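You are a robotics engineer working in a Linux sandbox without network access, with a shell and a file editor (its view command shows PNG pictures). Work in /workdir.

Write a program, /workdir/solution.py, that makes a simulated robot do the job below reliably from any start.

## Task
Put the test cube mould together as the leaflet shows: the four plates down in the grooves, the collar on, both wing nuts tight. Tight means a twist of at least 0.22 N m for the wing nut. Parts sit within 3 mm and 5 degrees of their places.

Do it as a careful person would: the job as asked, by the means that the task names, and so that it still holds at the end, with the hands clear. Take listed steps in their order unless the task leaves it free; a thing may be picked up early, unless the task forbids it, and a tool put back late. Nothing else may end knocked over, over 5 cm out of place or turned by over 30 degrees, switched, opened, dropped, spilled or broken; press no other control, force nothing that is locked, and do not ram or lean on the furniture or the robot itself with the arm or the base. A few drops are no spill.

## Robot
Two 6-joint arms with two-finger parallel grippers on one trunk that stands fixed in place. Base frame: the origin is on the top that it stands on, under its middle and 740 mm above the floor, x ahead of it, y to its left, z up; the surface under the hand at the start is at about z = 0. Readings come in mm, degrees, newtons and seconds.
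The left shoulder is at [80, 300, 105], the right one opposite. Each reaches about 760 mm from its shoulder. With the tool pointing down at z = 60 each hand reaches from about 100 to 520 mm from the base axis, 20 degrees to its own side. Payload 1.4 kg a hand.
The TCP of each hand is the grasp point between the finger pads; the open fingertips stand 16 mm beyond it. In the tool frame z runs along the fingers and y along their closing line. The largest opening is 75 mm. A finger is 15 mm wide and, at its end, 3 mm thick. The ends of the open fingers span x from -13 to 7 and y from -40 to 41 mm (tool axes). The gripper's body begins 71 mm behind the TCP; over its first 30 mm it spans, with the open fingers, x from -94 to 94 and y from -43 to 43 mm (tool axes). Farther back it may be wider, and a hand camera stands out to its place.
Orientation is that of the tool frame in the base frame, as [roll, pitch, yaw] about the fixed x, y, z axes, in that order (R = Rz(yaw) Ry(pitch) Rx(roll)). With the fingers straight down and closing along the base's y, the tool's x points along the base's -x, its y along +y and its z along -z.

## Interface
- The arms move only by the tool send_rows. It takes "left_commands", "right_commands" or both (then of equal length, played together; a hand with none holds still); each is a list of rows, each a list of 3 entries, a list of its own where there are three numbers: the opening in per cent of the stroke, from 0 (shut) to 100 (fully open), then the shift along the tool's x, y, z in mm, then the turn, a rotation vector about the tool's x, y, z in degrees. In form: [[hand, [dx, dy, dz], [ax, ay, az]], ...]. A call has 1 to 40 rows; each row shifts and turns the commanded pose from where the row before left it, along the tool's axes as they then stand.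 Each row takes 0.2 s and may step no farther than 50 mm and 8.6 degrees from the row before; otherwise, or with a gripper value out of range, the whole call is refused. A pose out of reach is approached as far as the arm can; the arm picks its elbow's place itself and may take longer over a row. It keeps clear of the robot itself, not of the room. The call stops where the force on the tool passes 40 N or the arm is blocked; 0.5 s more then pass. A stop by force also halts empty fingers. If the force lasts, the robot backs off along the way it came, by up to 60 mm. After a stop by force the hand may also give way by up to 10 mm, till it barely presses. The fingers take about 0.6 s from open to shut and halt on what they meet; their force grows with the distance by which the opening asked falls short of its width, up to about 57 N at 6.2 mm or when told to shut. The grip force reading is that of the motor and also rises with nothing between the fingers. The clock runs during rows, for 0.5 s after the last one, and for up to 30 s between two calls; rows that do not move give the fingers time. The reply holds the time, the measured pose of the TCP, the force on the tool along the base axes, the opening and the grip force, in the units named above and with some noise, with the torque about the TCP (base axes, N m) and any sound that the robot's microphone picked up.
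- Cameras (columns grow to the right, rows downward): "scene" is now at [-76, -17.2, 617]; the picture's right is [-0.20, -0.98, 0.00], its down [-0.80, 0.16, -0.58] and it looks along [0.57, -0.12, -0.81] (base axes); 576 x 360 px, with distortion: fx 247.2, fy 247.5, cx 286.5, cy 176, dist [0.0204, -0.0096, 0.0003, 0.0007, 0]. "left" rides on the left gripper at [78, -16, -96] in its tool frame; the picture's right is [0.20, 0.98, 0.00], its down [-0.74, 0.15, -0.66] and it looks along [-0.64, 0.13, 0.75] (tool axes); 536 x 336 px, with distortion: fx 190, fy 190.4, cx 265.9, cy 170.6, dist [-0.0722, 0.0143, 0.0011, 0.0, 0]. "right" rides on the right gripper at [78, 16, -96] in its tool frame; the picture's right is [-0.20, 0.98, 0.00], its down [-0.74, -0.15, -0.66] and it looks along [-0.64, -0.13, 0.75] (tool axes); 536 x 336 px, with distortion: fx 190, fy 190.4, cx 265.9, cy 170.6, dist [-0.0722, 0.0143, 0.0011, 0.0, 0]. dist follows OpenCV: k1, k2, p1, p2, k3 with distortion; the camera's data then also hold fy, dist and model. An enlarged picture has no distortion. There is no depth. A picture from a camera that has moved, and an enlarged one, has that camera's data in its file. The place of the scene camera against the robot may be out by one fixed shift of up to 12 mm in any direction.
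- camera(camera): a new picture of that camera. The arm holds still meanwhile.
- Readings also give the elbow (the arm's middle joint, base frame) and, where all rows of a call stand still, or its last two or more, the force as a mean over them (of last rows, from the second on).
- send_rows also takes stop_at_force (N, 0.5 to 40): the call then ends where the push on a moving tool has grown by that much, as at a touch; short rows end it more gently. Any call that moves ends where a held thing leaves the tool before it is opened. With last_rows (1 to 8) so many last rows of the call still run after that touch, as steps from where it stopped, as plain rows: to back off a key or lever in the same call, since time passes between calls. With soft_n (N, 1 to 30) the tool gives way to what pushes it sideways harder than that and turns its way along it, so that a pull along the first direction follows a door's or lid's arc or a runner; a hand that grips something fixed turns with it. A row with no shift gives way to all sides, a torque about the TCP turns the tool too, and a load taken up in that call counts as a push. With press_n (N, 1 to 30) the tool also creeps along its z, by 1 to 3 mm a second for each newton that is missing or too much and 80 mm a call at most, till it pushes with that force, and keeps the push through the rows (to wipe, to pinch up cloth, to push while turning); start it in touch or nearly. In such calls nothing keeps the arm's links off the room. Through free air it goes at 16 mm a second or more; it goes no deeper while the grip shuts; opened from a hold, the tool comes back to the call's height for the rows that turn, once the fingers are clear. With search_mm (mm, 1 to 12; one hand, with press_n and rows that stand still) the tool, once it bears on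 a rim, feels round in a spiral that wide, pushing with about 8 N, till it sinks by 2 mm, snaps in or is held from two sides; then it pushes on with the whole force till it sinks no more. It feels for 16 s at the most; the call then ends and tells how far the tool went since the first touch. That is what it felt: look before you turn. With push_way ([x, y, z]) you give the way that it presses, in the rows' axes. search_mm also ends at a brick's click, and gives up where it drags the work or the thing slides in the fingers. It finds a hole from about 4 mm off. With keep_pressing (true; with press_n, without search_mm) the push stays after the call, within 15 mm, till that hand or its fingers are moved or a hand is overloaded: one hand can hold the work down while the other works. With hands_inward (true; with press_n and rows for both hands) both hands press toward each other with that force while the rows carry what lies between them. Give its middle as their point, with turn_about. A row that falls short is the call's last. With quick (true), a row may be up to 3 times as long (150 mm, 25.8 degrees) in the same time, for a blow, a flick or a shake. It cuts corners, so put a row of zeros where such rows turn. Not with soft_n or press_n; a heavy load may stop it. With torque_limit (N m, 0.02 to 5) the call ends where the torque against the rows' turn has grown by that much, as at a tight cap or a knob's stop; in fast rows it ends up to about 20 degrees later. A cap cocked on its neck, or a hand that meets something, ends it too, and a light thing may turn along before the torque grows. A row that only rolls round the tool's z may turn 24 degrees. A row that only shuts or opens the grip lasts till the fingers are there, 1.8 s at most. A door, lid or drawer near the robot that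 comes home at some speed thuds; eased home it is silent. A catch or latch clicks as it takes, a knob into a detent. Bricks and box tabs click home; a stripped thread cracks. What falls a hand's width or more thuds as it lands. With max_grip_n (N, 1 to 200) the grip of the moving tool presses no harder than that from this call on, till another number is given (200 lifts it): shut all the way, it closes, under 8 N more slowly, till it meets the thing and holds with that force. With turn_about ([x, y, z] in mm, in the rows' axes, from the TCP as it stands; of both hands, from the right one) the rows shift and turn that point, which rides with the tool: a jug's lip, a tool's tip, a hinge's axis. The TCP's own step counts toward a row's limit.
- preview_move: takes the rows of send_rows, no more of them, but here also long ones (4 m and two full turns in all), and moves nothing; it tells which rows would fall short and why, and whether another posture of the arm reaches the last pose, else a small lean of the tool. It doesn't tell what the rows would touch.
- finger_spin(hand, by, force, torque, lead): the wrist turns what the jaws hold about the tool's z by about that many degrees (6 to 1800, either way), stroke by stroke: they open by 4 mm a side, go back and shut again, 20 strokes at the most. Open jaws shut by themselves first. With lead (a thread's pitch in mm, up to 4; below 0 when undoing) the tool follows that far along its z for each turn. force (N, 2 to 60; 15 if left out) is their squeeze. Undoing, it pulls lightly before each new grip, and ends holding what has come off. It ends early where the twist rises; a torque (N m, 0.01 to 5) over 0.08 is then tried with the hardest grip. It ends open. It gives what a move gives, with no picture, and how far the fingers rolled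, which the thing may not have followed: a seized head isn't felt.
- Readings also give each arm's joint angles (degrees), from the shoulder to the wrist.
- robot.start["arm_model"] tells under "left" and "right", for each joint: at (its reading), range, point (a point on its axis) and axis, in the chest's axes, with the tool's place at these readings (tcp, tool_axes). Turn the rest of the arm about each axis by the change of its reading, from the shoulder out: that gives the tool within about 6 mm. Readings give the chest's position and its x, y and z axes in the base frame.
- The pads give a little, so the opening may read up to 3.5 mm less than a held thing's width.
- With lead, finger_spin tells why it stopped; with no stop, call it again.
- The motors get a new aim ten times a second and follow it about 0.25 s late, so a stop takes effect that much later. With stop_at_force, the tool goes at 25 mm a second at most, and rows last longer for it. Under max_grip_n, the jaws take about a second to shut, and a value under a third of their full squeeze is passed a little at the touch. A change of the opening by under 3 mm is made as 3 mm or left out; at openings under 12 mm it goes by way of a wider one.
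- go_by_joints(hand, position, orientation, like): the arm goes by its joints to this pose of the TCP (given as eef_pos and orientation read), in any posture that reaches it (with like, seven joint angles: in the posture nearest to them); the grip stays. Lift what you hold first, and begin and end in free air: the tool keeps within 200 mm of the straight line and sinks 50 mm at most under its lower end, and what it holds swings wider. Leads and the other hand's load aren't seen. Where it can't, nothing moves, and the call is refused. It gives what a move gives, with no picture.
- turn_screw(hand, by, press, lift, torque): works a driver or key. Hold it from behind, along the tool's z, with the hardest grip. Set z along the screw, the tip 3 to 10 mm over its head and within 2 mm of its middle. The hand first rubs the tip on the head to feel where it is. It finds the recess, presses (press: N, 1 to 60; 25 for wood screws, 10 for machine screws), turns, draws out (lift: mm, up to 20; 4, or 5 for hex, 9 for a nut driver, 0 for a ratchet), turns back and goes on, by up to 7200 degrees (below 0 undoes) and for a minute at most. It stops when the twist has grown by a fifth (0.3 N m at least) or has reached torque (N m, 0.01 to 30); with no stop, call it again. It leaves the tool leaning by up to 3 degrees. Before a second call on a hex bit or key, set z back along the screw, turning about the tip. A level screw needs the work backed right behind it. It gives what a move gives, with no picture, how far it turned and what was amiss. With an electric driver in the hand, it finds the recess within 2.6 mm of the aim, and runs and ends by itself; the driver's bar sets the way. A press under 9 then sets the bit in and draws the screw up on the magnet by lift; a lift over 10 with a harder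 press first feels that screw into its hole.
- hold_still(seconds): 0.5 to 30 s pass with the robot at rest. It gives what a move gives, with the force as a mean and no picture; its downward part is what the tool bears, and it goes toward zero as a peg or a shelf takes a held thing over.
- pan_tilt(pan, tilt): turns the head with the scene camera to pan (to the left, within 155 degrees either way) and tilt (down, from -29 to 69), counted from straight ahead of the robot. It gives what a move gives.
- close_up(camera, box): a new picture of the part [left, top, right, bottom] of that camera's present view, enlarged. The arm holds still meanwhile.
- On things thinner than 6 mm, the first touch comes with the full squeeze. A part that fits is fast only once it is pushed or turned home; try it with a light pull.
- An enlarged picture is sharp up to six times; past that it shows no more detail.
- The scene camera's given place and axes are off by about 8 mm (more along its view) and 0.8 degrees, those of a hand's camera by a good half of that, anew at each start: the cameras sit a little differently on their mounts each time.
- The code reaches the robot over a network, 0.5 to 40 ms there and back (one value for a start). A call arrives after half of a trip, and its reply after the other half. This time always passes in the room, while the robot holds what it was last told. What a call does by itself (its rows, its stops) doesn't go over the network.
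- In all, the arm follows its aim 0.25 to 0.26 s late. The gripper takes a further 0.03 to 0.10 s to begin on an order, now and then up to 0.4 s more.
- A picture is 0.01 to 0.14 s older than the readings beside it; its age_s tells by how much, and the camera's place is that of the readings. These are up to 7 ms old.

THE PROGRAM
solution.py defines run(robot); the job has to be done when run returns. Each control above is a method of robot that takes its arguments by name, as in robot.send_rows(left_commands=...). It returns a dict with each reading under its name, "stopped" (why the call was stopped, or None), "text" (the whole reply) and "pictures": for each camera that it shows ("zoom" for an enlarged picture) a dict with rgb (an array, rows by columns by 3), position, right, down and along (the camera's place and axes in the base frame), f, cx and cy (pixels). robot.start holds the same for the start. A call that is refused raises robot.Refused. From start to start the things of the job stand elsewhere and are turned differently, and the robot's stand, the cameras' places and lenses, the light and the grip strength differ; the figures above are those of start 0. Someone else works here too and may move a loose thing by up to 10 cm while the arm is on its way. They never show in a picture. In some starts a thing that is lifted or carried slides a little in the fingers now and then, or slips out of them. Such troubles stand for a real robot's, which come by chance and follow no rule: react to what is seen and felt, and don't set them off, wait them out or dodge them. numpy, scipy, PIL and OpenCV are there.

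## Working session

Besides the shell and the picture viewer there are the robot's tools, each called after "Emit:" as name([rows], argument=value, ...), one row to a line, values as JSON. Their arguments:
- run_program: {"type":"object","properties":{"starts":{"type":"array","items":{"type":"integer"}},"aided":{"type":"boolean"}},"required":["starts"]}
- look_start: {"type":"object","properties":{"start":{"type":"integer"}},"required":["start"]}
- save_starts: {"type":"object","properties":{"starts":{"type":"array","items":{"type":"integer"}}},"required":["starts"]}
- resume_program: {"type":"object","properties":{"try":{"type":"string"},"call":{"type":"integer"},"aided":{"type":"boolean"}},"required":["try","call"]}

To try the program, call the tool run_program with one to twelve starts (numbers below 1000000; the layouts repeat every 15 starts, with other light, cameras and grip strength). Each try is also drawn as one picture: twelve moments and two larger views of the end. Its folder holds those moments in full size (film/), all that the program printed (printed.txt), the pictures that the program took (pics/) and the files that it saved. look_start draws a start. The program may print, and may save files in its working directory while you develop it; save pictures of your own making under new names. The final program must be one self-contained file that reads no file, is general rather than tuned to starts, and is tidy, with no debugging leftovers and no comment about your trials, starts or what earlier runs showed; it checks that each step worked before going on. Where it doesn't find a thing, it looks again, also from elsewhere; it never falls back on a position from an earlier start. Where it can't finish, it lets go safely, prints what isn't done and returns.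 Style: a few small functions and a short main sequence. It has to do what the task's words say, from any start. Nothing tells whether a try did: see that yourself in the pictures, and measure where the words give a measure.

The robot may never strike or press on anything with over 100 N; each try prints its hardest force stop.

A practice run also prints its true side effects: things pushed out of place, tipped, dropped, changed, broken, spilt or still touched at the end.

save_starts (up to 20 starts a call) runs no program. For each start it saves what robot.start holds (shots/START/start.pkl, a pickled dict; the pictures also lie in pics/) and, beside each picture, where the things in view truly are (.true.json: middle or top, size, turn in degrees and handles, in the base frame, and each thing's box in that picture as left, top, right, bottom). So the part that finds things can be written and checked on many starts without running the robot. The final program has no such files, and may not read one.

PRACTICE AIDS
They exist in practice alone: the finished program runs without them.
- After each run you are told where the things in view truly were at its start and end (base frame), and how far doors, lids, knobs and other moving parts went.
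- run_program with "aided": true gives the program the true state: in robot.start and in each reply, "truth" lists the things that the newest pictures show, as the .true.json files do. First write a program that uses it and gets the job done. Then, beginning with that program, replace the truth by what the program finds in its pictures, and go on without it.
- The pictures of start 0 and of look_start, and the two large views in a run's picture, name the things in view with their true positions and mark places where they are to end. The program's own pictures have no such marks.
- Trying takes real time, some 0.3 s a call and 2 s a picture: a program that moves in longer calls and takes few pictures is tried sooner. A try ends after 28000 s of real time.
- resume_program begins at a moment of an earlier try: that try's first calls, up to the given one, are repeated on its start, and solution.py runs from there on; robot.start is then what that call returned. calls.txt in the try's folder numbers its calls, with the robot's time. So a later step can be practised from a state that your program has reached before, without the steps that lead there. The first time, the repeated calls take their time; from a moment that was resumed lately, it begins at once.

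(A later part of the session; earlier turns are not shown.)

```bash
cd /workdir && sed -n 1,260p src/p8_handling.py
```

```text
# ---------------------------------------------------------------- taking, setting down, handing over, dragging

HOVER = 14  # the room that a hand or a part keeps before it goes down


def posture_costs(arm, tools, opening, obstacles, lift):
    """How awkward it is to have the tool at each of these poses, and lift higher; infinite where it cannot be."""
    low, high = arm.solve(tools), arm.solve(drawn_back(tools, lift))
    slack = np.minimum(arm.slack(low), arm.slack(high))
    costs, good = np.full(len(tools), np.inf), (slack > .5) & (np.abs(tools[:, 2, 1]) < .88)
    if good.any():
        gaps = clearance(arm, np.r_[low[good], high[good]], hand_balls(arm.hand, opening), obstacles, True, 15).reshape(2, -1).min(0)
        costs[good] = np.where(gaps > 0, np.maximum(7 - slack[good], 0)**2 / 8 + np.maximum(9 - gaps, 0)**2 / 14, np.inf)
    return costs


def hold_costs(bench, thing, where, lift=None):
    """The cost of holding the thing at each of these poses, for each arm and grasp."""
    obstacles, lift = bench.obstacles(thing), thing.kind.depth + HOVER if lift is None else lift
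    return np.array([g.cost / 2 + posture_costs(arm, where @ g.T, g.opening, obstacles, lift) for arm, g in product(bench.arms, thing.kind.grasps)])


def spots(bench, thing, turns, count=400):
    """Poses on the bench, clear of all else and well within its top: the thing is tilted as in one of the turns, and faces anywhere."""
    places = bench.chance.uniform(bench.ground.min_bound, bench.ground.max_bound, (20 * count, 2))
    places = level(places[bench.ground.find_simplex(places) >= 0], 0)
    found = poses(places, facing_anywhere(bench.chance, len(places)) * Rotation.from_matrix(bench.chance.choice(turns, len(places))[:, :3, :3]))
    found[:, 2, 3] = np.maximum(-thing.shape.lowest(found), 0)
    points = np.float32(apply(found, thing.shape.sample(60)))
    for obstacle in bench.obstacles(thing) + [box((x, y, 0), (x, y, 105), radius=150) for x, y in ((60, -300), (0, 0), (60, 300))]:
        free = distance(points, obstacle).min(1) > 25
        found, points = found[free], points[free]
    return found[:count]


def settled(thing, T):
    """The pose in which a thing comes to rest on the bench when it is let go at T."""
    T = levelled(T, T[:3, 3])
    T[2, 3] = max(T[2, 3] - thing.shape.lowest(T), 0)
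    return T


def reach(bench, arm, T):
    q = arm.solve(T)
    if arm.slack(q) < -.5:
        raise Trouble(f'the {arm.hand} arm cannot reach that far')
    bench.travel(arm, q)


def take_bearings(bench, arm, thing):
    """Measures a thing anew; where the mould hides much of it, the mould instead."""
    mould, eye = bench.mould, arm.eye()[:3, 3]
    edges = apply(thing.T, thing.shape.points[thing.shape.visible(apply(inv(thing.T), eye))])
    bench.check(arm, thing if thing is mould or unhidden(edges, eye, [(mould.shape, mould.T)]).mean() > .65 else mould)


def approach(bench, arm, thing, hover, ahead, higher):
    """Brings the tool over a thing; hover gives the tool's pose from the thing's.

    On the way it looks from higher up and farther ahead, where the camera sees the near end of a long part.
    """
    T = hover(thing.level)
    views = [raised(arm, pose(share * ahead * unit(T[:3, 0] * (1, 1, 0))) @ T, higher) for share in (1, .6, 0)]
    gaps = bench.gaps(arm)
    for q in [q for q in views if q is not None and gaps(q[None])[0] > 12][:1]:
        bench.travel(arm, q)
        take_bearings(bench, arm, thing)
    reach(bench, arm, hover(thing.level))
    take_bearings(bench, arm, thing)


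def back_off(arm, opening, by):
    arm.grip(opening)
    arm.withdraw(drawn_back(arm.tool(), by))


def take_hold(arm, grasp, T, depth, floor=-99):
    """Goes down and shuts the fingers on a part at T, on its floor if that is near. Tells whether they have it as they should."""
    goal = T @ grasp.T
    spare = hand_shape(grasp.opening).lowest(goal) - floor
    arm.settle(drawn_back(goal, depth + 4), 1.2, 3)
    caught = arm.line(goal, stop_at_force=22) and norm(arm.miss(goal)[:3]) < 4
    if caught:
        arm.settle(goal, 1, 2)
        if spare < 6:
            arm.line(shift(z=-spare - 2) @ goal, 1)
        arm.grip(0)
        caught = not arm.stopped and -5 < arm.width - grasp.width < 1.5
    if not caught:
        back_off(arm, grasp.opening, depth + HOVER)
    return caught


def take(bench, arm, thing, grasp):
    kind = thing.kind
    thing.tries[bench.arms.index(arm), kind.grasps.index(grasp)] += 1
    arm.grip(grasp.opening)
    approach(bench, arm, thing, lambda T: drawn_back(T @ grasp.T, kind.depth + HOVER), max(kind.length / 2 - 60, 0), 50)
    if not take_hold(arm, grasp, thing.level, kind.depth, thing.shape.lowest(thing.T)):
        bench.lose(thing)
        raise Trouble(f'the {kind.name} was not caught')
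    bench.drop(thing)
    off = difference(inv(arm.tool()) @ thing.level, inv(grasp.T), TOUCH)
    arm.held, arm.grasp, arm.hold = thing, grasp, nudge(inv(grasp.T), off * (1, 0, 1, 0, 1, 0), TOUCH)


def pick(bench, arm, thing, grasp):
    bench.park(bench.other(arm))
    take(bench, arm, thing, grasp)
    arm.withdraw(drawn_back(arm.tool(), thing.kind.depth + HOVER))
    look_at_held(bench, arm, roll=norm(rotvec(inv(thing.T) @ thing.level)) * (thing.kind is NUT))


def look_at_held(bench, arm, margin=12, roll=0):
    """Measures how the part sits in the fingers, where it may have stayed, slid down or been knocked. Gives the view."""
    kind, loose = arm.held.kind, 1 + arm.held.kind.wobble
    view = bench.view(arm, apply(arm.tool() @ arm.hold, kind.shape.points), margin)
    tool = arm.tool()
    still = spread_of((.5, .3, .5, .3 * loose, .6 * loose, .4 * loose), tool) + spread_of((0, 0, 0, 0, 0, roll), tool @ arm.hold)
    slid = still + spread_of((.8, 0, .8, 0, 2 * loose, 0), tool) + spread_along((drawn_back(tool, 5) - tool)[:3, 3])
    knocked = still + spread_of((4, .4, 4, .4 * loose, 5 * loose, .6 * loose), tool)
    fits = [best_fit(view, kind.shape, bench.cover(arm, arm.held), [tool @ arm.hold], spread) for spread in (still, slid, knocked)]
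    fit = fits[np.argmax([fit.score - doubt(fit.surprise) - odds * loose for fit, odds in zip(fits, (0, .035, .1))])]
    if fit.score < .3:
        raise Trouble(f'the {kind.name} does not show in the fingers')
    arm.hold = inv(tool) @ fit.T
    return view


def release(bench, arm, T, against=None):
    """Lets go of the part, which should then rest at T, lifts the hand off it and looks at it."""
    thing, arm.held = arm.held, None
    thing.T = T
    bench.add(thing, thing.resting(1.5, 1 + thing.kind.wobble), against)
    back_off(arm, arm.grasp.opening, thing.kind.depth + HOVER)
    if T[2, 2] > .9:
        bench.check(arm, thing)
    else:
        bench.lose(thing)


def set_down(bench, arm, T):
    reach(bench, arm, shift(z=arm.held.kind.depth + HOVER) @ T @ inv(arm.hold))
    look_at_held(bench, arm)
    arm.settle(shift(z=5) @ T @ inv(arm.hold), 1, 3)
    arm.line(shift(z=-2) @ T @ inv(arm.hold), 2)
    release(bench, arm, settled(arm.held, T))


def put_away(bench, arm):
    """Sets the held part down at the nearest handy spot, in any way in which it will rest."""
    thing = arm.held
    rests = spots(bench, thing, np.r_[thing.kind.rests, [levelled(thing.T, thing.middle)]], 1500)
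    costs = posture_costs(arm, rests @ inv(arm.hold), arm.grasp.opening, bench.obstacles(), thing.kind.depth + HOVER)
    if np.isinf(costs).all():
        raise Trouble(f'no place found to set the {thing.kind.name} down')
    set_down(bench, arm, rests[(costs + norm(rests[:, :2, 3] - arm.tool()[:2, 3], axis=1) / 100).argmin()])


def hand_over(bench, giver, T, grasp):
    """Holds the part out at T, for the other hand to take with this grasp."""
    thing, taker = giver.held, bench.other(giver)
    bench.park(taker)
    reach(bench, giver, T @ inv(giver.hold))
    look_at_held(bench, giver)
    thing.T = giver.tool() @ giver.hold
    bench.add(thing, spread_of((2, 2, 2, 1, 1, 1)))
    try:
        take(bench, taker, thing, grasp)
    finally:
        bench.drop(thing)
        giver.hold = inv(giver.tool()) @ thing.T
    giver.held = None
    giver.grip(giver.grasp.opening)
    giver.withdraw(giver.tool() @ shift(z=-50))
    look_at_held(bench, taker)


def drags(bench, thing, count=4000):
    """Ways to slide a part by pressing shut fingers on its top: poses of the tool, and shifts in which the part meets nothing."""
    chance, corners, obstacles = bench.chance, thing.shape.corners, bench.obstacles(thing)
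    tops = apply(thing.T, chance.uniform(corners.min(0), corners.max(0), (10 * count, 3)))
    for offset in [(0, 0, 1), (0, 0, -1)] + list(level(arc(0, 0, 2.5, 0, 270, 4), -2.5)):
        tops = tops[thing.shape.contains(apply(inv(thing.T), tops + offset)) == (offset[2] < 0)]
    if not len(tops):
        raise Trouble(f'no way found to move the {thing.kind.name}')
    tilts = Rotation.from_euler('y', chance.uniform(190, 225, (count, 1)), degrees=True)
    tools = poses(0, facing_anywhere(chance, count) * tilts * facing_anywhere(chance, count))
    tips = apply(tools, hand_shape(0).corners)
    tools[:, :3, 3] = chance.choice(tops[tops[:, 2] > tops[:, 2].max() - 4], count) - tips[np.arange(count), tips[..., 2].argmin(1)]
    moves = poses(facing_anywhere(chance, count).apply((1, 0, 0)) * chance.uniform(25, 160, (count, 1)), Rotation.identity(count))
    points = apply(thing.T, thing.shape.sample(40))
    swept = np.float32(points + np.linspace(0, 1, 12)[:, None, None, None] * moves[:, None, :3, 3])
    free = bench.ground.find_simplex(thing.middle[:2] + moves[:, :2, 3]) >= 0
    for obstacle in obstacles:
        gap = distance(points, obstacle).min()
        if gap < 170:
            free[free] = distance(swept[:, free], obstacle).min((0, 2)) > min(gap - 1, 8)
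    return tools[free], moves[free]


def drag(bench, thing, onward):
    """Slides a part that cannot be taken where it lies to where it can; onward is the cost of going on from each hold."""
    (tools, moves), obstacles = drags(bench, thing), bench.obstacles(thing)
    costs = np.array([sum(posture_costs(arm, T, 0, obstacles, 25) for T in (tools, moves @ tools)) for arm in bench.arms])
    good = np.argsort(costs.min(0))[:200]
    costs = costs[:, good] + (hold_costs(bench, thing, moves[good] @ thing.level) + onward[:, None]).min(0) + norm(moves[good, :3, 3], axis=1) / 60
    if np.isinf(costs).all():
        bench.lose(thing)
        raise Trouble(f'no way found to move the {thing.kind.name}')
    hand, k = np.unravel_index(costs.argmin(), costs.shape)
    arm, press, move = bench.arms[hand], inv(thing.level) @ tools[good[k]], moves[good[k]]
    bench.park(bench.other(arm))
    arm.grip(0)
    approach(bench, arm, thing, lambda T: shift(z=25) @ T @ press, 0, 50)
    arm.settle(shift(z=6) @ thing.level @ press, 1, 3)
    for T in (shift(z=-depth) @ thing.level @ press for depth in (2, 4, 6, 8)):
        if not arm.line(T, 1) or arm.miss(T)[2] < -3.5:
            break
    thing.T = move @ thing.T
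    bench.lose(thing)
    arm.line(move @ T, 4)
    arm.withdraw(shift(z=40) @ arm.tool())


def recover(bench):
    """Puts things right after a move that went wrong: opens a hand that has lost its part, and finds what is lost."""
    for arm in bench.arms:
        if arm.slipped:
            arm.slipped.T = arm.tool() @ arm.hold
            bench.lose(arm.slipped)
            arm.slipped = None
            arm.grip(arm.grasp.opening)
            arm.swing([q for q in [raised(arm, arm.tool(), 70)] if q is not None] or [arm.posture()])
    for thing in sorted(bench.lost, key=lambda thing: thing is not bench.mould):
        hunt(bench, thing)


# ---------------------------------------------------------------- putting a part in its place

SWAY = 1.8  # how far a part is swayed to find its way in


class Fitting:
    """How the parts of one kind go onto the mould.

    Each seat takes a part in so many ways round, and the part first meets the mould entry mm above its seat.
    """

    def __init__(self, kind, seats, ways, entry):
        self.kind, self.seats, self.entry = kind, seats, entry
        self.ways = [turn(z=360 * k / ways) for k in range(ways)]

    def astray(self, x, y, end, z=0):
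        """The pose against its seat of a part that is shifted, and turned so far that its ends move by end."""
        return shift(x, y, z) @ turn(z=np.degrees(2 * end / self.kind.length))


def held_against(arm, seat):
    return inv(seat) @ arm.tool() @ arm.hold
```

```bash
cd /workdir && sed -n 260,480p src/p8_handling.py; cat src/p9_task.py
```

```text
    return inv(seat) @ arm.tool() @ arm.hold


def sight(bench, arm, place):
    """Measures the held part and the mould in one picture. Gives the pose in which the place shows there."""
    mould, view = bench.mould, look_at_held(bench, arm, 30)
    spread = bench.estimate.expect(arm, mould)[1] + spread_of((1, 1, 1, .2, .2, .3))
    fit = best_fit(view, mould.shape, bench.cover(arm, mould), [mould.T], spread)
    if fit.score < .3:
        bench.check(arm, mould)
        return mould.T @ place
    return fit.T @ place


def correct_depth(arm, seat, height):
    """A picture hardly tells how far off a small part is. Corrects that by the height at which it bears on the mould."""
    now = held_against(arm, seat)
    ray, leeway = unit(now[:3, 3] - (inv(seat) @ arm.eye())[:3, 3]), 100 / arm.held.kind.length
    along = (height - now[2, 3]) * ray[2] * leeway**2 / ((ray[2] * leeway)**2 + .6**2)
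    if abs(along) < 3 * leeway:
        arm.hold = inv(arm.tool()) @ seat @ pose(along * ray) @ now


def corner_first(arm, fitting, seat):
    """Feeds a plate into its grooves: one corner goes down between the sides and outward into a groove, then the other end follows."""
    # row, pitch, how far out and how deep that corner is, sway along the sides, sway about the upright
    keys = np.array([(0, 9, 21.5, -4, 0, 0), (4, 9, 21.5, 4, 0, 0), (8, 9, 25.5, 4, 2.5, 0), (35, 9, 30, 4, 2.5, 0), (40, 6, 30, 4, 0, 3),
                     (54, 0, 29.5, 4, 0, 4), (72, 0, 27, 4.5, 0, 3), (77, 0, 27, 7.5, 0, 0)])
    rows = np.arange(78)
    steps = np.transpose([np.interp(rows, keys[:, 0], key) for key in keys.T[1:]] + [np.sin(rows * np.pi / 4.5)])
    ways = [[shift(end * out, sway * wave, fitting.entry - deep) @ turn(z=yaw * wave) @ turn(y=end * pitch) @ shift(x=-27 * end)
             for pitch, out, deep, sway, yaw, wave in steps] for end in (-1, 1)]
    postures = max(arm.solve(seat @ ways @ inv(arm.hold)), key=lambda q: arm.slack(q).min())
    arm.settle(arm.tool(postures[0]), .8, 2)
    arm.follow(postures)


def work_down(arm, fitting, seat, until):
    """Sways the held part and lowers it, a few mm at a time, till it is that low or sinks no more. Tells whether it is that low."""
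    now, before = held_against(arm, seat)[2, 3], np.inf
    while until < now < before - 1:
        ways = [fitting.astray(SWAY * np.sin(6 * a) * np.cos(1.2 * a), SWAY * np.sin(6 * a) * np.sin(1.2 * a), SWAY / 2 * np.sin(4 * a), now - .6 * a)
                for a in np.linspace(0, 2 * np.pi, 37)[1:]]
        arm.follow(arm.solve(seat @ ways @ inv(arm.hold)))
        before, now = now, held_against(arm, seat)[2, 3]
    return now <= until


def push_home(arm, fitting, seat):
    """Takes a part that has found its way in all the way down. Tells whether it got there."""
    now = held_against(arm, seat)
    seat = seat @ shift(*now[:2, 3]) @ turn(z=rotvec(now)[2])
    arm.line(seat @ shift(z=-2) @ inv(arm.hold), 3, stop_at_force=25)
    return work_down(arm, fitting, seat, 2)


def insert(bench, arm, fitting, place):
    """Lowers the held part into its place on the mould, aiming a little elsewhere after each miss, and lets go."""
    mould, up = bench.mould, shift(z=fitting.entry + 7)
    bench.park(bench.other(arm))
    approach(bench, arm, mould, lambda T: T @ place @ shift(z=fitting.entry + HOVER) @ inv(arm.hold), 70, 25)
    look_at_held(bench, arm)
    for misses in range(9):
        arm.settle(mould.T @ place @ up @ inv(arm.hold), 1.2, 3)
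        seat = sight(bench, arm, place) @ fitting.astray(*bench.chance.normal(size=3) * min(misses / 5, 1.2) * (1, 1, .5))
        if fitting.kind is PLATE:
            corner_first(arm, fitting, seat)
        else:
            arm.settle(seat @ shift(z=fitting.entry + 3.5) @ inv(arm.hold), .8, 2)
        home = work_down(arm, fitting, seat, fitting.entry - 6) and fitting.entry and push_home(arm, fitting, seat)
        if not home:
            seen = sight(bench, arm, place)
            correct_depth(arm, seen, fitting.entry)
            home = norm(held_against(arm, seen)[:3, 3] * (1, 1, .6)) < 1.5
        if home:
            return release(bench, arm, mould.T @ place, mould)
        arm.withdraw(shift(z=fitting.entry + 8 - held_against(arm, seat)[2, 3]) @ arm.tool())
        if misses % 3 == 2:
            bench.check(arm, mould)
    raise Trouble(f'the {fitting.kind.name} does not go in')


# ---------------------------------------------------------------- planning the moves

RELAY, HANDOVER, DRAG = 8, 12, 45  # what these moves cost


@lru_cache(None)
def meetings(kind):
    """For each hold of arm and grasp on a part, the holds of the other arm that leave it room."""
    left, right = ([(apply(g.T, b[:, :3]), b[:, 3]) for g in kind.grasps for b in [hand_balls(hand, g.opening)]] for hand in MIRROR)
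    apart = np.array([[(cdist(a, b) - ra[:, None] - rb).min() > 6 for b, rb in right] for a, ra in left])
    return np.block([[apart & False, apart], [apart.T, apart & False]])


def relay_poses(bench, thing):
    """Poses in which the part could be let go on the bench, and poses in which it could be held out to the other hand."""
    tilts = np.c_[bench.chance.normal(0, 25, 99), bench.chance.uniform(-65, 65, 99)]
    airs = spots(bench, thing, poses(0, Rotation.from_euler('yx', tilts, degrees=True)), 3000)
    airs[:, 2, 3] += bench.chance.uniform(50, 130, len(airs))
    between = norm(np.abs(airs[:, :2, 3]) - (60, -300), axis=1) < 560
    return spots(bench, thing, thing.kind.rests), airs[between][:400 * (thing.kind in (SIDE, PLATE))]


def plan(bench, thing, fitting, places, relays):
    """The next move on a part's best way to one of the places: the cost of that way, the move, and its arguments.

    With relays, the way may lead over the bench or through the other hand.
    """
    holds, goals = list(product(bench.arms, thing.kind.grasps)), bench.mould.level @ places
    rests, airs = relay_poses(bench, thing) if relays else (goals[:0], goals[:0])
    targets, a, b = np.r_[goals, rests, airs], len(goals), len(goals) + len(rests)
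    lifts = HOVER + np.where(np.arange(len(targets)) < a, fitting.entry, thing.kind.depth)
    put = hold_costs(bench, thing, targets, lifts)
    again = hold_costs(bench, thing, np.reshape([settled(thing, T) for T in rests], rests.shape)) + RELAY + 8 * (1 - rests[:, 2, 2])
    after = np.full(put.shape, np.inf)
    after[[grasp.seats for _, grasp in holds], :a] = 0
    for _ in range(1 + 3 * relays):
        onward = (put + after).min(1)
        taking = put[:, b:] + onward[:, None] + HANDOVER
        after[:, a:b] = (again + onward[:, None]).min(0)
        if len(airs):
            after[:, b:] = [taking[others].min(0, initial=np.inf) for others in meetings(thing.kind)]
    for arm in bench.arms:
        if arm.held is thing:
            k = np.argmin([np.abs(grasp.T - inv(arm.hold))[:3].sum(0) @ (20, 20, 20, 1) + 999 * (other is not arm) for other, grasp in holds])
            costs = posture_costs(arm, targets @ inv(arm.hold), arm.grasp.opening, bench.obstacles(), lifts) + after[k]
            j = costs.argmin()
            if costs[j] == np.inf:
                return np.inf, put_away, arm
            if j < b:
                return (costs[j], insert, arm, fitting, places[j]) if j < a else (costs[j], set_down, arm, targets[j])
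            return costs[j], hand_over, arm, targets[j], holds[np.where(meetings(thing.kind)[k], taking[:, j - b], np.inf).argmin()][1]
    costs = hold_costs(bench, thing, thing.level[None])[:, 0] + 3 * thing.tries.ravel() + onward
    arm, grasp = holds[costs.argmin()]
    return (costs.min(), pick, arm, thing, grasp) if costs.min() < DRAG else (DRAG, drag, thing, onward)


# ---------------------------------------------------------------- turning a nut

PITCH = 1.25
NUT_START = STUD_TOP - 1.5  # where a nut rests on the end of its stud
TIGHT = .45  # N m
NUT_LIFT = 24
TURNING_LEANS = (0, -13, 13, -26, -39, -50)
TURNING_GRASPS = grasps(HUB, TURNING_LEANS, 16, 18) + grasps(WING_TIPS, TURNING_LEANS, NUT_SPAN, 18, 1.5)


def screwed(T, angles):
    return np.array([T @ shift(z=-PITCH * angle / 360) @ turn(z=-angle) for angle in angles])


def free_turn(arm, T, grasp, obstacles):
    """How far the arm can screw a nut down from T with this grasp."""
    angles = np.arange(0, 226, 7.5)
    tools = screwed(T, angles) @ grasp.T
    good = posture_costs(arm, tools, grasp.opening, obstacles, NUT_LIFT) < 8
    good &= arm.slack(arm.solve(tools)) > 3.5
    return angles[np.logical_and.accumulate(good)].max(initial=0)


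def screw(arm, T, angle, step, limit):
    """Screws the gripped nut down from T. Tells how far it turned, and whether the twist ended that."""
    start = arm.tool()
    angles = np.linspace(0, angle, int(angle / step) + 2)[1:]
    free = arm.follow(arm.solve(screwed(T, angles) @ inv(T) @ start), torque_limit=limit)
    return (-rotvec(inv(T) @ arm.tool() @ inv(start) @ T)[2] + 45) % 360 - 45, not free


def on_stud(mould, nut, z):
    """The pose of a nut against the mould: turned as it was seen, but straight on its stud, at height z."""
    seen = inv(mould.T) @ nut.T
    return shift(np.sign(seen[0, 3]) * STUD_X, 0, z) @ turn(z=np.degrees(np.arctan2(seen[1, 0], seen[0, 0])))


def look_at_nut(bench, arm, nut):
    """Checks that a nut is on its stud, and about as far down as its turns tell."""
    mould = bench.mould
    bench.check(arm, mould)
    nut.T = mould.T @ nut.place
    bench.estimate.reset(nut, spread_of((.4, .4, 1.5, 1, 1, 15)), mould)
    bench.check(arm, nut)
    off = (inv(mould.T @ nut.place) @ nut.T)[:3, 3]
    if norm(off[:2]) > 4:
        nut.place = None
        raise Trouble('the nut is off its stud')
    nut.place = on_stud(mould, nut, min(nut.place[2, 3] + off[2] * (abs(off[2]) > 2.5), NUT_START))


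def stroke(bench, nut, most, step):
    """Takes hold of a nut on its stud and turns it as far as one grip goes. Tells how far, and whether the twist ended that."""
    obstacles, T = bench.obstacles(nut), bench.mould.T @ nut.place
    options = [(min(free_turn(arm, T, grasp, obstacles), most), arm, grasp) for arm in bench.arms for grasp in TURNING_GRASPS]
    angle, arm, grasp = max(options, key=lambda o: o[0] * (1 - .15 * o[2].cost) * (1 - norm(o[1].tool()[:2, 3] - T[:2, 3]) / 2000))
    if not angle:
        raise Trouble('the nut is out of reach')
    bench.park(bench.other(arm))
    arm.grip(grasp.opening)
    reach(bench, arm, shift(z=NUT_LIFT) @ T @ grasp.T)
    look_at_nut(bench, arm, nut)
    T = bench.mould.T @ nut.place
    angle = min(free_turn(arm, T, grasp, obstacles), most)
    if not angle:
        return 0, False
    if not take_hold(arm, grasp, T, NUT_LIFT - 6):
        raise Trouble('the nut was not caught')
    try:
        turned, stuck = screw(arm, T, angle, step, TIGHT)
        nut.place = screwed(nut.place, [turned])[0]
        if arm.width < grasp.width - 6:
            raise Trouble('the fingers slid off the nut')
    finally:
        back_off(arm, grasp.opening, NUT_LIFT)
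    return turned, stuck


# ---------------------------------------------------------------- the job

FITTINGS = (Fitting(SIDE, [shift(0, -PIN_Y, FLOOR), shift(0, PIN_Y, FLOOR) @ HALF_TURN], 1, PIN_TOP - FLOOR),
            Fitting(PLATE, [shift(x, 0, FLOOR) @ turn(z=90) for x in GROOVES], 2, WALL_TOP - FLOOR),
            Fitting(COLLAR, [shift(z=WALL_TOP)], 2, STUD_TOP - COLLAR_TOP + 7),
            Fitting(NUT, [shift(x, 0, NUT_START) for x in (-STUD_X, STUD_X)], 24, 0))


def next_move(bench, fitting, seats):
    """Pairs the loose parts with the seats, and plans for the part that has been begun on, or else for the handiest."""
    held = [arm.held for arm in bench.arms if arm.held]
    loose = held + [thing for thing in bench.all(fitting.kind) if thing.place is None]
    places = [[seat @ way for way in fitting.ways] for seat in seats]
    direct = [[plan(bench, thing, fitting, ways, False) for ways in places] for thing in loose]
    costs = np.minimum([[way[0] for way in row] for row in direct], 2 * RELAY)
    i, j = min(zip(*linear_sum_assignment(costs)), key=lambda pair: (pair[0] >= len(held), not loose[pair[0]].tries.any(), costs[pair]))
    return direct[i][j] if costs[i, j] < RELAY + 2 else plan(bench, loose[i], fitting, places[j], True)


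def sits_in(bench, thing, fitting, seat):
    """Whether a part was last seen in this seat; for a nut, whether it is on that stud."""
    seen = inv(bench.mould.T @ seat) @ thing.T
    if fitting.kind is NUT:
        return norm(seen[:2, 3]) < 4 and abs(seen[2, 3] + 3) < 8 and seen[2, 2] > .95
    return norm(seen[:3, 3]) < 2.5 and min(norm(rotvec(seen @ way)) for way in fitting.ways) < 3


def run_down(bench, nut):
    """Turns a nut on toward the collar, but not onto it: one nut alone would lever it up. Tells whether it is there."""
    if nut.place is None:
        nut.place = on_stud(bench.mould, nut, NUT_START)
    left = (nut.place[2, 3] - COLLAR_TOP - .2) / PITCH * 360
    turned, stuck = stroke(bench, nut, left, 7.5) if left > 30 else (0, False)
    if stuck and left > 1000:
        raise Trouble('the nut jams')
    return stuck or turned > left - 30


def fill(bench, fitting, seats):
    """Makes the next move with the parts of one kind, and strikes off the seat of a part that is home. Tells whether all are."""
    for thing in bench.all(fitting.kind):
        if thing.place is not None:
            thing.T = bench.mould.T @ thing.place
        for k in [k for k, seat in enumerate(seats) if sits_in(bench, thing, fitting, seat)]:
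            if fitting.kind is not NUT:
                bench.build_in(thing, seats.pop(k))
            elif run_down(bench, thing):
                del seats[k]
            return not seats
    _, move, *arguments = next_move(bench, fitting, seats)
    move(bench, *arguments)
    return False


def tighten(bench):
    """Gives one of the nuts a part of a turn, taking them in turns. Tells whether both have twice refused to go further."""
    nuts = bench.all(NUT)
    for nut in nuts:
        if nut.place is None:
            nut.place = on_stud(bench.mould, nut, COLLAR_TOP)
    nut = min(nuts, key=lambda nut: (nut.stalls, -nut.place[2, 3]))
    nut.stalls = nut.stalls + 1 if stroke(bench, nut, 60, 2)[1] else 0
    return all(nut.stalls > 1 for nut in nuts)


def persist(bench, step, *arguments):
    """Repeats a step till it tells that its work is done, and takes the work up again after what goes wrong."""
    failures = 0
    for _ in range(150):
        try:
            recover(bench)
            if step(bench, *arguments):
                return
        except Trouble as trouble:
            print('Once more:', trouble)
            failures += 1
            if failures > 10:
                break
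    raise Trouble('too much has gone wrong')


def clear_hands(bench):
    try:
        bench.lost.clear()
        for arm in bench.arms:
            if arm.held:
                put_away(bench, arm)
        for arm in bench.arms:
            bench.park(arm)
    except Trouble as trouble:
        print('The hands may not be clear:', trouble)


def run(robot):
    bench = Bench(robot)
    empty = {fitting: list(fitting.seats) for fitting in FITTINGS}
    try:
        bench.survey()
        for fitting, seats in empty.items():
            persist(bench, fill, fitting, seats)
        persist(bench, tighten)
        print('The mould is together and both nuts are tight.')
    except (Trouble, robot.Refused) as trouble:
        undone = [f'{len(seats)} x {fitting.kind.name}' for fitting, seats in empty.items() if seats]
        print(f'Giving up: {trouble}. Not done:', ', '.join(undone + ['tightening the nuts']))
    clear_hands(bench)
```

```bash
cd /workdir && cat src/p2_shapes.py; sed -n 1,200p src/p3_vision.py
```

```text
# ---------------------------------------------------------------- shapes

def arc(x, y, r, start=0, end=345, count=24):
    a = np.radians(np.linspace(start, end, count))
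    return np.c_[x + r * np.cos(a), y + r * np.sin(a)]


def level(outline, z):
    return np.c_[outline, np.full(len(outline), float(z))]


def prism(outline, bottom, top, top_outline=None):
    return np.array([level(outline, bottom), level(outline if top_outline is None else top_outline, top)])


def rectangle(x0, x1, y0, y1):
    return np.array([(x0, y0), (x1, y0), (x1, y1), (x0, y1)], float)


def block(x0, x1, y0, y1, z0, z1):
    return prism(rectangle(x0, x1, y0, y1), z0, z1)


def both(solids, axis=0):
    """The solids and their mirror images."""
    return solids + [s * np.where(np.arange(3) == axis, -1, 1) for s in solids]


class Shape:
    """A union of convex prisms, with points spread along its edges and along the rims of its holes."""

    def __init__(self, solids, rims=(), spacing=2.):
        self.solids, self.rims = list(solids), list(rims)
        planes, edges = [], []
        for lo, hi in solids:
            lo2, hi2, middle = np.roll(lo, -1, 0), np.roll(hi, -1, 0), (lo + hi).mean(0) / 2
            at = np.r_[(lo + lo2 + hi + hi2) / 4, [lo.mean(0), hi.mean(0)]]
            n = unit(np.r_[np.cross(hi2 - lo, hi - lo2), [np.cross(lo, lo2).sum(0), np.cross(hi, hi2).sum(0)]])
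            n *= np.sign(((at - middle) * n).sum(1))[:, None]
            planes.append(np.c_[n, -(n * at).sum(1)])
            walls = n[:-2]
            edges += [(lo, lo2, walls, n[-2]), (hi, hi2, walls, n[-1]), (lo, hi, walls, np.roll(walls, 1, 0))]
        for rim in rims:
            up = unit(np.cross(rim, np.roll(rim, -1, 0)).sum(0))
            edges.append((rim, np.roll(rim, -1, 0), up, up))
        self.first = np.cumsum([0] + [len(p) for p in planes[:-1]])
        self.planes = np.concatenate(planes).astype(np.float32)
        a, b, n1, n2 = np.concatenate([np.broadcast_arrays(*e) for e in edges], 1)
        counts = np.ceil(norm(b - a, axis=1) / spacing).astype(int)
        a, b, n1, n2 = (np.repeat(v, counts, 0) for v in (a, b, n1, n2))
        P = a + (b - a) * np.concatenate([(np.arange(c) + .5) / c for c in counts])[:, None]
        sharp = ((n1 * n2).sum(1) < .75) | (n1 == n2).all(1)
        flush = self.contains(P + .2 * (n1 - n2)) != self.contains(P + .2 * (n2 - n1))
        real = ~(sharp & flush) & ~self.contains(P + .2 * (n1 + n2))
        self.points, self.tangents = P[real], ((b - a) / np.repeat(counts, counts)[:, None])[real]
        self.normals, self.sharp = np.array([n1[real], n2[real]]), sharp[real]
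        self.edge = np.repeat(np.arange(len(counts)), counts)[real]
        self.corners = np.concatenate([s.reshape(-1, 3) for s in solids])
        self.middle = (self.corners.min(0) + self.corners.max(0)) / 2

    def sample(self, count):
        return self.points[::len(self.points) // count + 1]

    @cached_property
    def skin(self):
        """Points spread over its faces, and the faces' normals."""
        points = np.random.default_rng(0).uniform(self.corners.min(0) - 1, self.corners.max(0) + 1, (5000, 3))
        heights = self.heights(points)
        off = np.maximum.reduceat(heights, self.first, 1).min(1)
        k = np.flatnonzero((off > 0) & (off < 1))[:150]
        normals = self.planes[np.argmax(heights[k] == off[k, None], 1), :3]
        return points[k] - normals * off[k, None], normals

    def lowest(self, T):
        return apply(T, self.corners)[..., 2].min(-1)

    def heights(self, points):
        return np.float32(points) @ self.planes[:, :3].T + self.planes[:, 3]

    def contains(self, points):
        return (np.maximum.reduceat(self.heights(points), self.first, 1) < 0).any(1)

    def hides(self, points, eye, margin=-.05):
        """Which of the points the shape, grown by margin, hides from the eye (all in its own frame)."""
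        near, far = self.heights(points) - margin, self.heights(eye) - margin
        cross = near / (near - far + 1e-9)
        enter, leave = np.where(near > 0, np.where(far > 0, 2, cross), 0), np.where(far > 0, cross, 1)
        return (np.maximum.reduceat(enter, self.first, 1) < np.minimum.reduceat(leave, self.first, 1)).any(1)

    def visible(self, eye):
        """The indices of the edge points that show from the eye."""
        a, b = ((eye - self.points) * self.normals).sum(2) > 0
        k = np.flatnonzero((self.sharp & (a | b)) | (a != b))
        return k[~self.hides(self.points[k], eye)]


def joined(placed):
    """One shape out of (shape, pose) pairs."""
    return Shape([apply(T, s) for shape, T in placed for s in shape.solids],
                 [apply(T, r) for shape, T in placed for r in shape.rims])


FLOOR, WALL_TOP, COLLAR_TOP, STUD_TOP, PIN_TOP = 8, 58, 78, 87, 25
STUD_X, PIN_X, PIN_Y, GROOVES = 120, 103, 29.5, (-84, -28, 28, 84)


def base_shape():
    corners = ((1, 1), (-1, 1), (-1, -1), (1, -1))
    outline = np.concatenate([arc(129 * a, 47.2 * b, 8.6, 90 * k, 90 * k + 90, 5) for k, (a, b) in enumerate(corners)])
    pins = both([prism(arc(PIN_X, PIN_Y, 2.9), FLOOR, PIN_TOP - .4, arc(PIN_X, PIN_Y, 1.8))], 1)
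    return Shape([prism(outline, 1.8, FLOOR)] + both(pins + [prism(arc(STUD_X, 0, 3.8), FLOOR, STUD_TOP)]))


def side_shape():
    """Stands along x with its grooves toward +y."""
    ends = [-94] + [x + d for x in GROOVES for d in (-3.3, 3.3)] + [94]
    lands = [block(a, b, 1.5, 4.5, .4, 49.8) for a, b in zip(ends[::2], ends[1::2])]
    eye = prism(np.r_[[(93.7, -9.5)], arc(PIN_X, 0, 9.5, -90, 90, 9), [(93.7, 9.5)]], .4, 8)
    return Shape([block(-94, 94, -4.5, 1.5, .4, 49.8)] + lands + both([eye]),
                 [level(arc(x, 0, 3.55), 8) for x in (-PIN_X, PIN_X)], 1.5)


def collar_shape():
    ear = prism(np.r_[[(94, -20.3)], arc(STUD_X, 0, 12.9, -68, 68, 9), [(94, 20.3)]], 12.8, 19.7)
    return Shape(both([block(-94, 94, 25, 33.8, .8, 19.7)], 1) + both([block(81.3, 94, -25, 25, .8, 19.7), ear]),
                 [level(arc(x, 0, 4.35), 19.7) for x in (-STUD_X, STUD_X)])


def nut_shape():
    """Stands on its hub with the wings along x."""
    wing = [(6.7, 1.7), (14.1, 4.7), (19.5, 13.5), (19.5, 20.6), (16, 23.7), (10.9, 22.6), (6.7, 11.5)]
    return Shape([prism(arc(0, 0, 8), 0, 10.7, arc(0, 0, 7.5))] + both([prism(wing, -1.3, 1.3)[..., [0, 2, 1]]]),
                 [level(arc(0, 0, 5.2), 10.7), level(arc(0, 0, 5.2), 0)[::-1]], .8)


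def finger_solids(opening):
    """Both fingers in the tool frame, in three sections from the tips back."""
    cuts = [level(rectangle(back, 7.1, opening / 2 + gap, opening / 2 + gap + thick), z) for z, back, gap, thick in
            ((16, -4.5, -.1, 3), (-10.9, -28.8, .75, 6.9), (-35, -50, 2.3, 15.2), (-66, -94, 3, 33))]
    return both([np.array(pair) for pair in zip(cuts, cuts[1:])], 1)


@lru_cache(None)
def hand_shape(opening):
    return Shape(finger_solids(opening) + [block(-94, 6, -50, 50, -100, -62)], spacing=99)


PLATE_SHAPE = Shape([block(-27.4, 27.4, -2.9, 2.9, 5, 49.9),
                     prism(rectangle(-26.8, 26.8, -2.3, 2.3), .1, 5, rectangle(-27.4, 27.4, -2.9, 2.9))], spacing=1)
POSTS = Shape(base_shape().solids[1:], spacing=99)
RACK_SLOTS = [shift(x, 0, 4) @ turn(z=90) for x in (-66, -22, 22, 66)]
RACK_BODY = Shape([block(-82, 82, -30, 30, 0, 15), block(-104, 104, -14, 14, 0, 6)], spacing=99)
LEAFLET_SHAPE = Shape([prism([(-96, 0), (-95, 0), (55, 264), (54, 265)], -210, 210)[..., [2, 0, 1]]], spacing=8)
UPPER_ARM = Shape([block(-40, 40, -45, 45, -60, 290)], spacing=99)
FOREARM = Shape([block(-30, 290, -45, 45, -30, 100)], spacing=99)
TRUNK = Shape([prism(arc(0, 0, 55), 0, 70), prism(arc(0, 0, 28), 60, 640, arc(-130, 0, 28))]
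              + both([block(20, 100, 195, 405, 0, 5), prism(arc(60, 300, 48), 0, 140)], 1), spacing=99)


# ---------------------------------------------------------------- vision

TRUST = 2.  # how much an edge point of unit weight tells, per square pixel


def doubt(surprise):
    """What a fit's score loses for lying off the guess by so many squared standard deviations."""
    return .03 * np.log1p(surprise / 10)


class View:
    """An undistorted picture, its camera's pose, and the robot's (shape, pose) pairs, the camera's own hand first."""

    def __init__(self, picture, T, own=()):
        self.rgb, self.T, self.own = picture['rgb'], T, list(own)
        self.f, self.centre = picture['f'], np.array([picture['cx'], picture['cy']])
        self.size = np.array(self.rgb.shape[1::-1])
        self.smooth = cv2.GaussianBlur(np.float32(self.rgb), (0, 0), .7)
        self.tone = np.log(self.smooth + 15) @ np.float32([[.3, 1.2, -.9], [.4, 0, 1.8], [.3, -1.2, -.9]])  # light, warm, green

    def project(self, points):
        X = (points - self.T[:3, 3]) @ self.T[:3, :3]
        return X[..., :2] / np.maximum(X[..., 2:], 1) * self.f + self.centre

    def beneath(self, pixel, z):
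        """The point at height z, or the points at these heights, that a pixel shows."""
        ray = self.T[:3, :3] @ np.r_[(pixel - self.centre) / self.f, 1]
        return self.T[:3, 3] + np.multiply.outer((z - self.T[2, 3]) / min(ray[2], -.01), ray)

    def indices(self, points):
        """The rows and columns in which points show; the border stands for what is out of sight."""
        u, v = np.moveaxis(np.clip(self.project(points) + .5, 0, self.size - 1).astype(int), -1, 0)
        return v, u

    def frames(self, pixels):
        return ((pixels > 3) & (pixels < self.size - 4)).all(-1)

    def sample(self, image, pixels, border=cv2.BORDER_REPLICATE):
        return cv2.remap(image, np.float32(pixels), None, cv2.INTER_LINEAR, borderMode=border)

    @cached_property
    def edges(self):
        """How clearly each pixel lies on an edge, for eight directions."""
        gx, gy = (cv2.Sobel(self.tone, cv2.CV_32F, *d, scale=.25) for d in ((1, 0), (0, 1)))
        xx, yy, xy = (cv2.GaussianBlur((a * b).sum(2), (0, 0), .7) for a, b in ((gx, gx), (gy, gy), (gx, gy)))
        power, angle = np.hypot(xx - yy, 2 * xy), np.arctan2(2 * xy, xx - yy)
        maps = []
        for way in np.arange(8) * np.pi / 8:
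            sides = [cv2.warpAffine(power, np.array([(1, 0, s * np.cos(way)), (0, 1, s * np.sin(way))]), power.shape[::-1]) for s in (-1, 1)]
            maps.append((power >= np.maximum(*sides)) * power / (power + .01) * np.maximum(np.cos(angle - 2 * way), 0)**2)
        return np.float32(maps)

    def edge_maps(self, blur):
        """How near each pixel is to an edge, for eight directions; the border stands for what is out of sight."""
        maps = self.edges.copy()
        for step in range(2 * blur):
            around = cv2.getStructuringElement((cv2.MORPH_CROSS, cv2.MORPH_RECT)[step % 2], (3, 3))
            maps = np.maximum(maps, np.array([cv2.dilate(m, around) for m in maps]) * (1 - .6 / (blur + 1)))
        maps[:, [0, -1]] = maps[:, :, [0, -1]] = .25
        return maps

    @cached_property
    def blind(self):
        return self.cover(self.own[:1], 14) | self.cover(self.own[1:], 3)

    def outline(self, corners):
        """The mask of the pixels that a convex solid covers."""
        mask, ahead = np.zeros(self.rgb.shape[:2], np.uint8), corners[(corners - self.T[:3, 3]) @ self.T[:3, 2] > 5]
        return cv2.fillConvexPoly(mask, cv2.convexHull(np.int32(self.project(ahead).clip(-9e3, 9e3))), 1) if len(ahead) > 2 else mask

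    def cover(self, placed, grow=0):
        """The mask of the pixels that (shape, pose) pairs cover."""
        mask = sum((self.outline(apply(T, s.reshape(-1, 3))) for shape, T in placed for s in shape.solids), np.zeros(self.rgb.shape[:2]))
        return cv2.dilate(mask, np.ones((2 * grow + 1,) * 2)) > 0

    def depths(self, placed):
        """How far ahead of the camera the nearest of the (shape, pose) pairs is, in each pixel."""
        depths = np.full(self.rgb.shape[:2], 1e9)
        for shape, T in placed:
            eye = inv(T) @ self.T
            for solid, planes in zip(shape.solids, np.split(shape.planes, shape.first[1:])):
                v, u = np.nonzero(self.outline(apply(T, solid.reshape(-1, 3))))
                rays = level((np.c_[u, v] - self.centre) / self.f, 1) @ eye[:3, :3].T
                entries = (planes @ eye[:, 3]) / np.maximum(-rays @ planes[:, :3].T, 1e-9)
                depths[v, u] = np.minimum(depths[v, u], entries.max(1))
        return depths


def unhidden(points, eye, placed):
    shows = np.ones(len(points), bool)
    for shape, T in placed:
        shows[shows] = ~shape.hides(apply(inv(T), points[shows]), apply(inv(T), eye), .8)
    return shows


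def seen_edges(view, shape, T, others):
    """The indices of the shape's edge points that show in the view."""
    k = shape.visible(apply(inv(T), view.T[:3, 3]))
    k = k[view.frames(view.project(apply(T, shape.points[k])))]
    return k[unhidden(apply(T, shape.points[k]), view.T[:3, 3], view.own + others)]


def edge_pixels(view, shape, T, k):
    """Edge points in space and in the picture, the edges' normals in the picture, and the points' weights.

    The weights keep the long edges of a part from drowning out the short ones.
    """
    points = apply(T, shape.points[k])
    pixels = view.project(points)
    along = view.project(points + shape.tangents[k] @ T[:3, :3].T) - pixels
    lengths = np.minimum(norm(along, axis=1), 6)
    return points, pixels, unit(along)[:, ::-1] * (1, -1), lengths / np.sqrt(np.bincount(shape.edge[k], lengths)[shape.edge[k]] + 8)


def edge_offsets(view, pixels, normals, reach):
    """How far along each normal the likeliest edge of the picture lies, and how clear it is (0 to 1)."""
    steps = np.arange(-int(2 * reach) - 4, int(2 * reach) + 5)
    lines = pixels[:, None] + steps[:, None] * normals[:, None]
    along = normals[:, None, ::-1] * (1, -1)
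    profiles = [np.mean([view.sample(image, lines + a * along) for a in (-3, -1.5, 0, 1.5, 3)], 0) for image in (view.smooth, view.tone)]
    slope, contrast = (norm(profile[:, 2:] - profile[:, :-2], axis=2) for profile in profiles)
    before, peak, after, contrast = slope[:, :-2], slope[:, 1:-1], slope[:, 2:], contrast[:, 1:-1]
    at = steps[2:-2] + np.clip((before - after) / (2 * (before - 2 * peak + after) - 1e-9), -.5, .5)
    clear = contrast**2 / (contrast**2 + .12**2) * ((peak >= before) & (peak > after))
    best = np.arange(len(pixels)), (clear * np.sqrt(contrast) * np.exp(-.5 * (at / reach)**2)).argmax(1)
    return at[best], clear[best]


class Fit:
    """A shape's pose, moved from a start till its edges lie on those of the views.

    The pose is drawn toward guess, whose covariance is spread (a step as in nudge, about the
    shape's middle). score is the share of the edges that were found, extent how much edge shows.
    """

    def __init__(self, views, shape, others, start, guess, spread, reaches=(3, 2, 1.5, 1.5)):
        self.T, self.guess, self.score, self.extent, self.surprise = start, guess, 0., 0., 0.
        prior, about = inv(spread), apply(guess, shape.middle)
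        for i, reach in enumerate(reaches):
            if i % 2 == 0:
                seen = [(view, k) for view in views for k in [seen_edges(view, shape, self.T, others)] if len(k) > 5]
            if not seen:
                return
            drift = difference(self.T, guess, about)
            J, shares, offsets, clear = map(np.concatenate, zip(*(self.measure(view, shape, k, about + drift[:3], reach) for view, k in seen)))
            step = np.zeros(6)
            for scale in (reach, .6 * reach, .5 * reach):
                weights = TRUST * shares * clear / (1 + ((offsets - J @ step) / scale)**2)**2
                self.information = J.T @ (J * weights[:, None])
                step = np.linalg.solve(self.information + prior, J.T @ (weights * offsets) - prior @ drift)
            self.T = nudge(self.T, step, about + drift[:3])
        self.drift = drift + step
        self.surprise = self.drift @ prior @ self.drift
        self.score = np.average(clear * np.exp(-.5 * ((offsets - J @ step) / 1.3)**2), weights=shares)
        self.extent = shares.sum()

    def measure(self, view, shape, k, about, reach):
        points, pixels, normals, shares = edge_pixels(view, shape, self.T, k)
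        X = (points - view.T[:3, 3]) @ view.T[:3, :3]
        gain = np.c_[normals, -(normals * X[:, :2]).sum(1) / X[:, 2]] * (view.f / X[:, 2:]) @ view.T[:3, :3].T
        return (np.c_[gain, np.radians(np.cross(points - about, gain))], shares, *edge_offsets(view, pixels, normals, reach))


def search(view, shape, others, start, guess, spread):
    """Poses around the start in which the shape lies well on the picture's edges, by differential evolution."""
    chance, about = np.random.default_rng(0), apply(start, shape.middle)
    drift, prior = difference(start, guess, apply(guess, shape.middle)), inv(spread)
    steps = chance.multivariate_normal(np.zeros(6), spread, 3000) * chance.uniform(.1, 2.8, (3000, 1))
    T = start
    for blur, count in ((6, 300), (3, 200), (1, 100)):
        k = seen_edges(view, shape, T, others)
        if len(k) < 10:
            return []
        _, _, normals, shares = edge_pixels(view, shape, T, k)
        picks = np.searchsorted(np.cumsum(shares), (np.arange(200) + .5) / 200 * shares.sum())
        ways = np.round(np.arctan2(normals[picks, 1], normals[picks, 0]) * 8 / np.pi).astype(int) % 8
        points, maps = apply(start, shape.points[k[picks]]) - about, view.edge_maps(blur)

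        def merits(steps):
            turned = points @ Rotation.from_rotvec(-steps[:, 3:], degrees=True).as_matrix()
            v, u = view.indices(turned + (about + steps[:, None, :3]))
            return maps[ways, v, u].mean(1) - doubt((((steps + drift) @ prior) * (steps + drift)).sum(1))

        steps = steps[np.argsort(-merits(steps))[:count]]
        scores = merits(steps)
        for _ in range(20):
            a, b = steps[chance.integers(count, size=(2, count))]
            trials = steps + (a - b) * chance.uniform(.3, 1, (count, 1))**2
            trial_scores = merits(trials)
            steps, scores = np.where((trial_scores > scores)[:, None], trials, steps), np.maximum(scores, trial_scores)
        T = nudge(start, steps[scores.argmax()], about)
    found = []
    for step in steps[np.argsort(-scores)]:
        T = nudge(start, step, about)
        pixels = view.project(apply(T, shape.points[k[picks]]))
        if all(np.abs(pixels - other).max() > 4 for _, other in found):
            found.append((T, pixels))
    return [T for T, _ in found[:5]]
```

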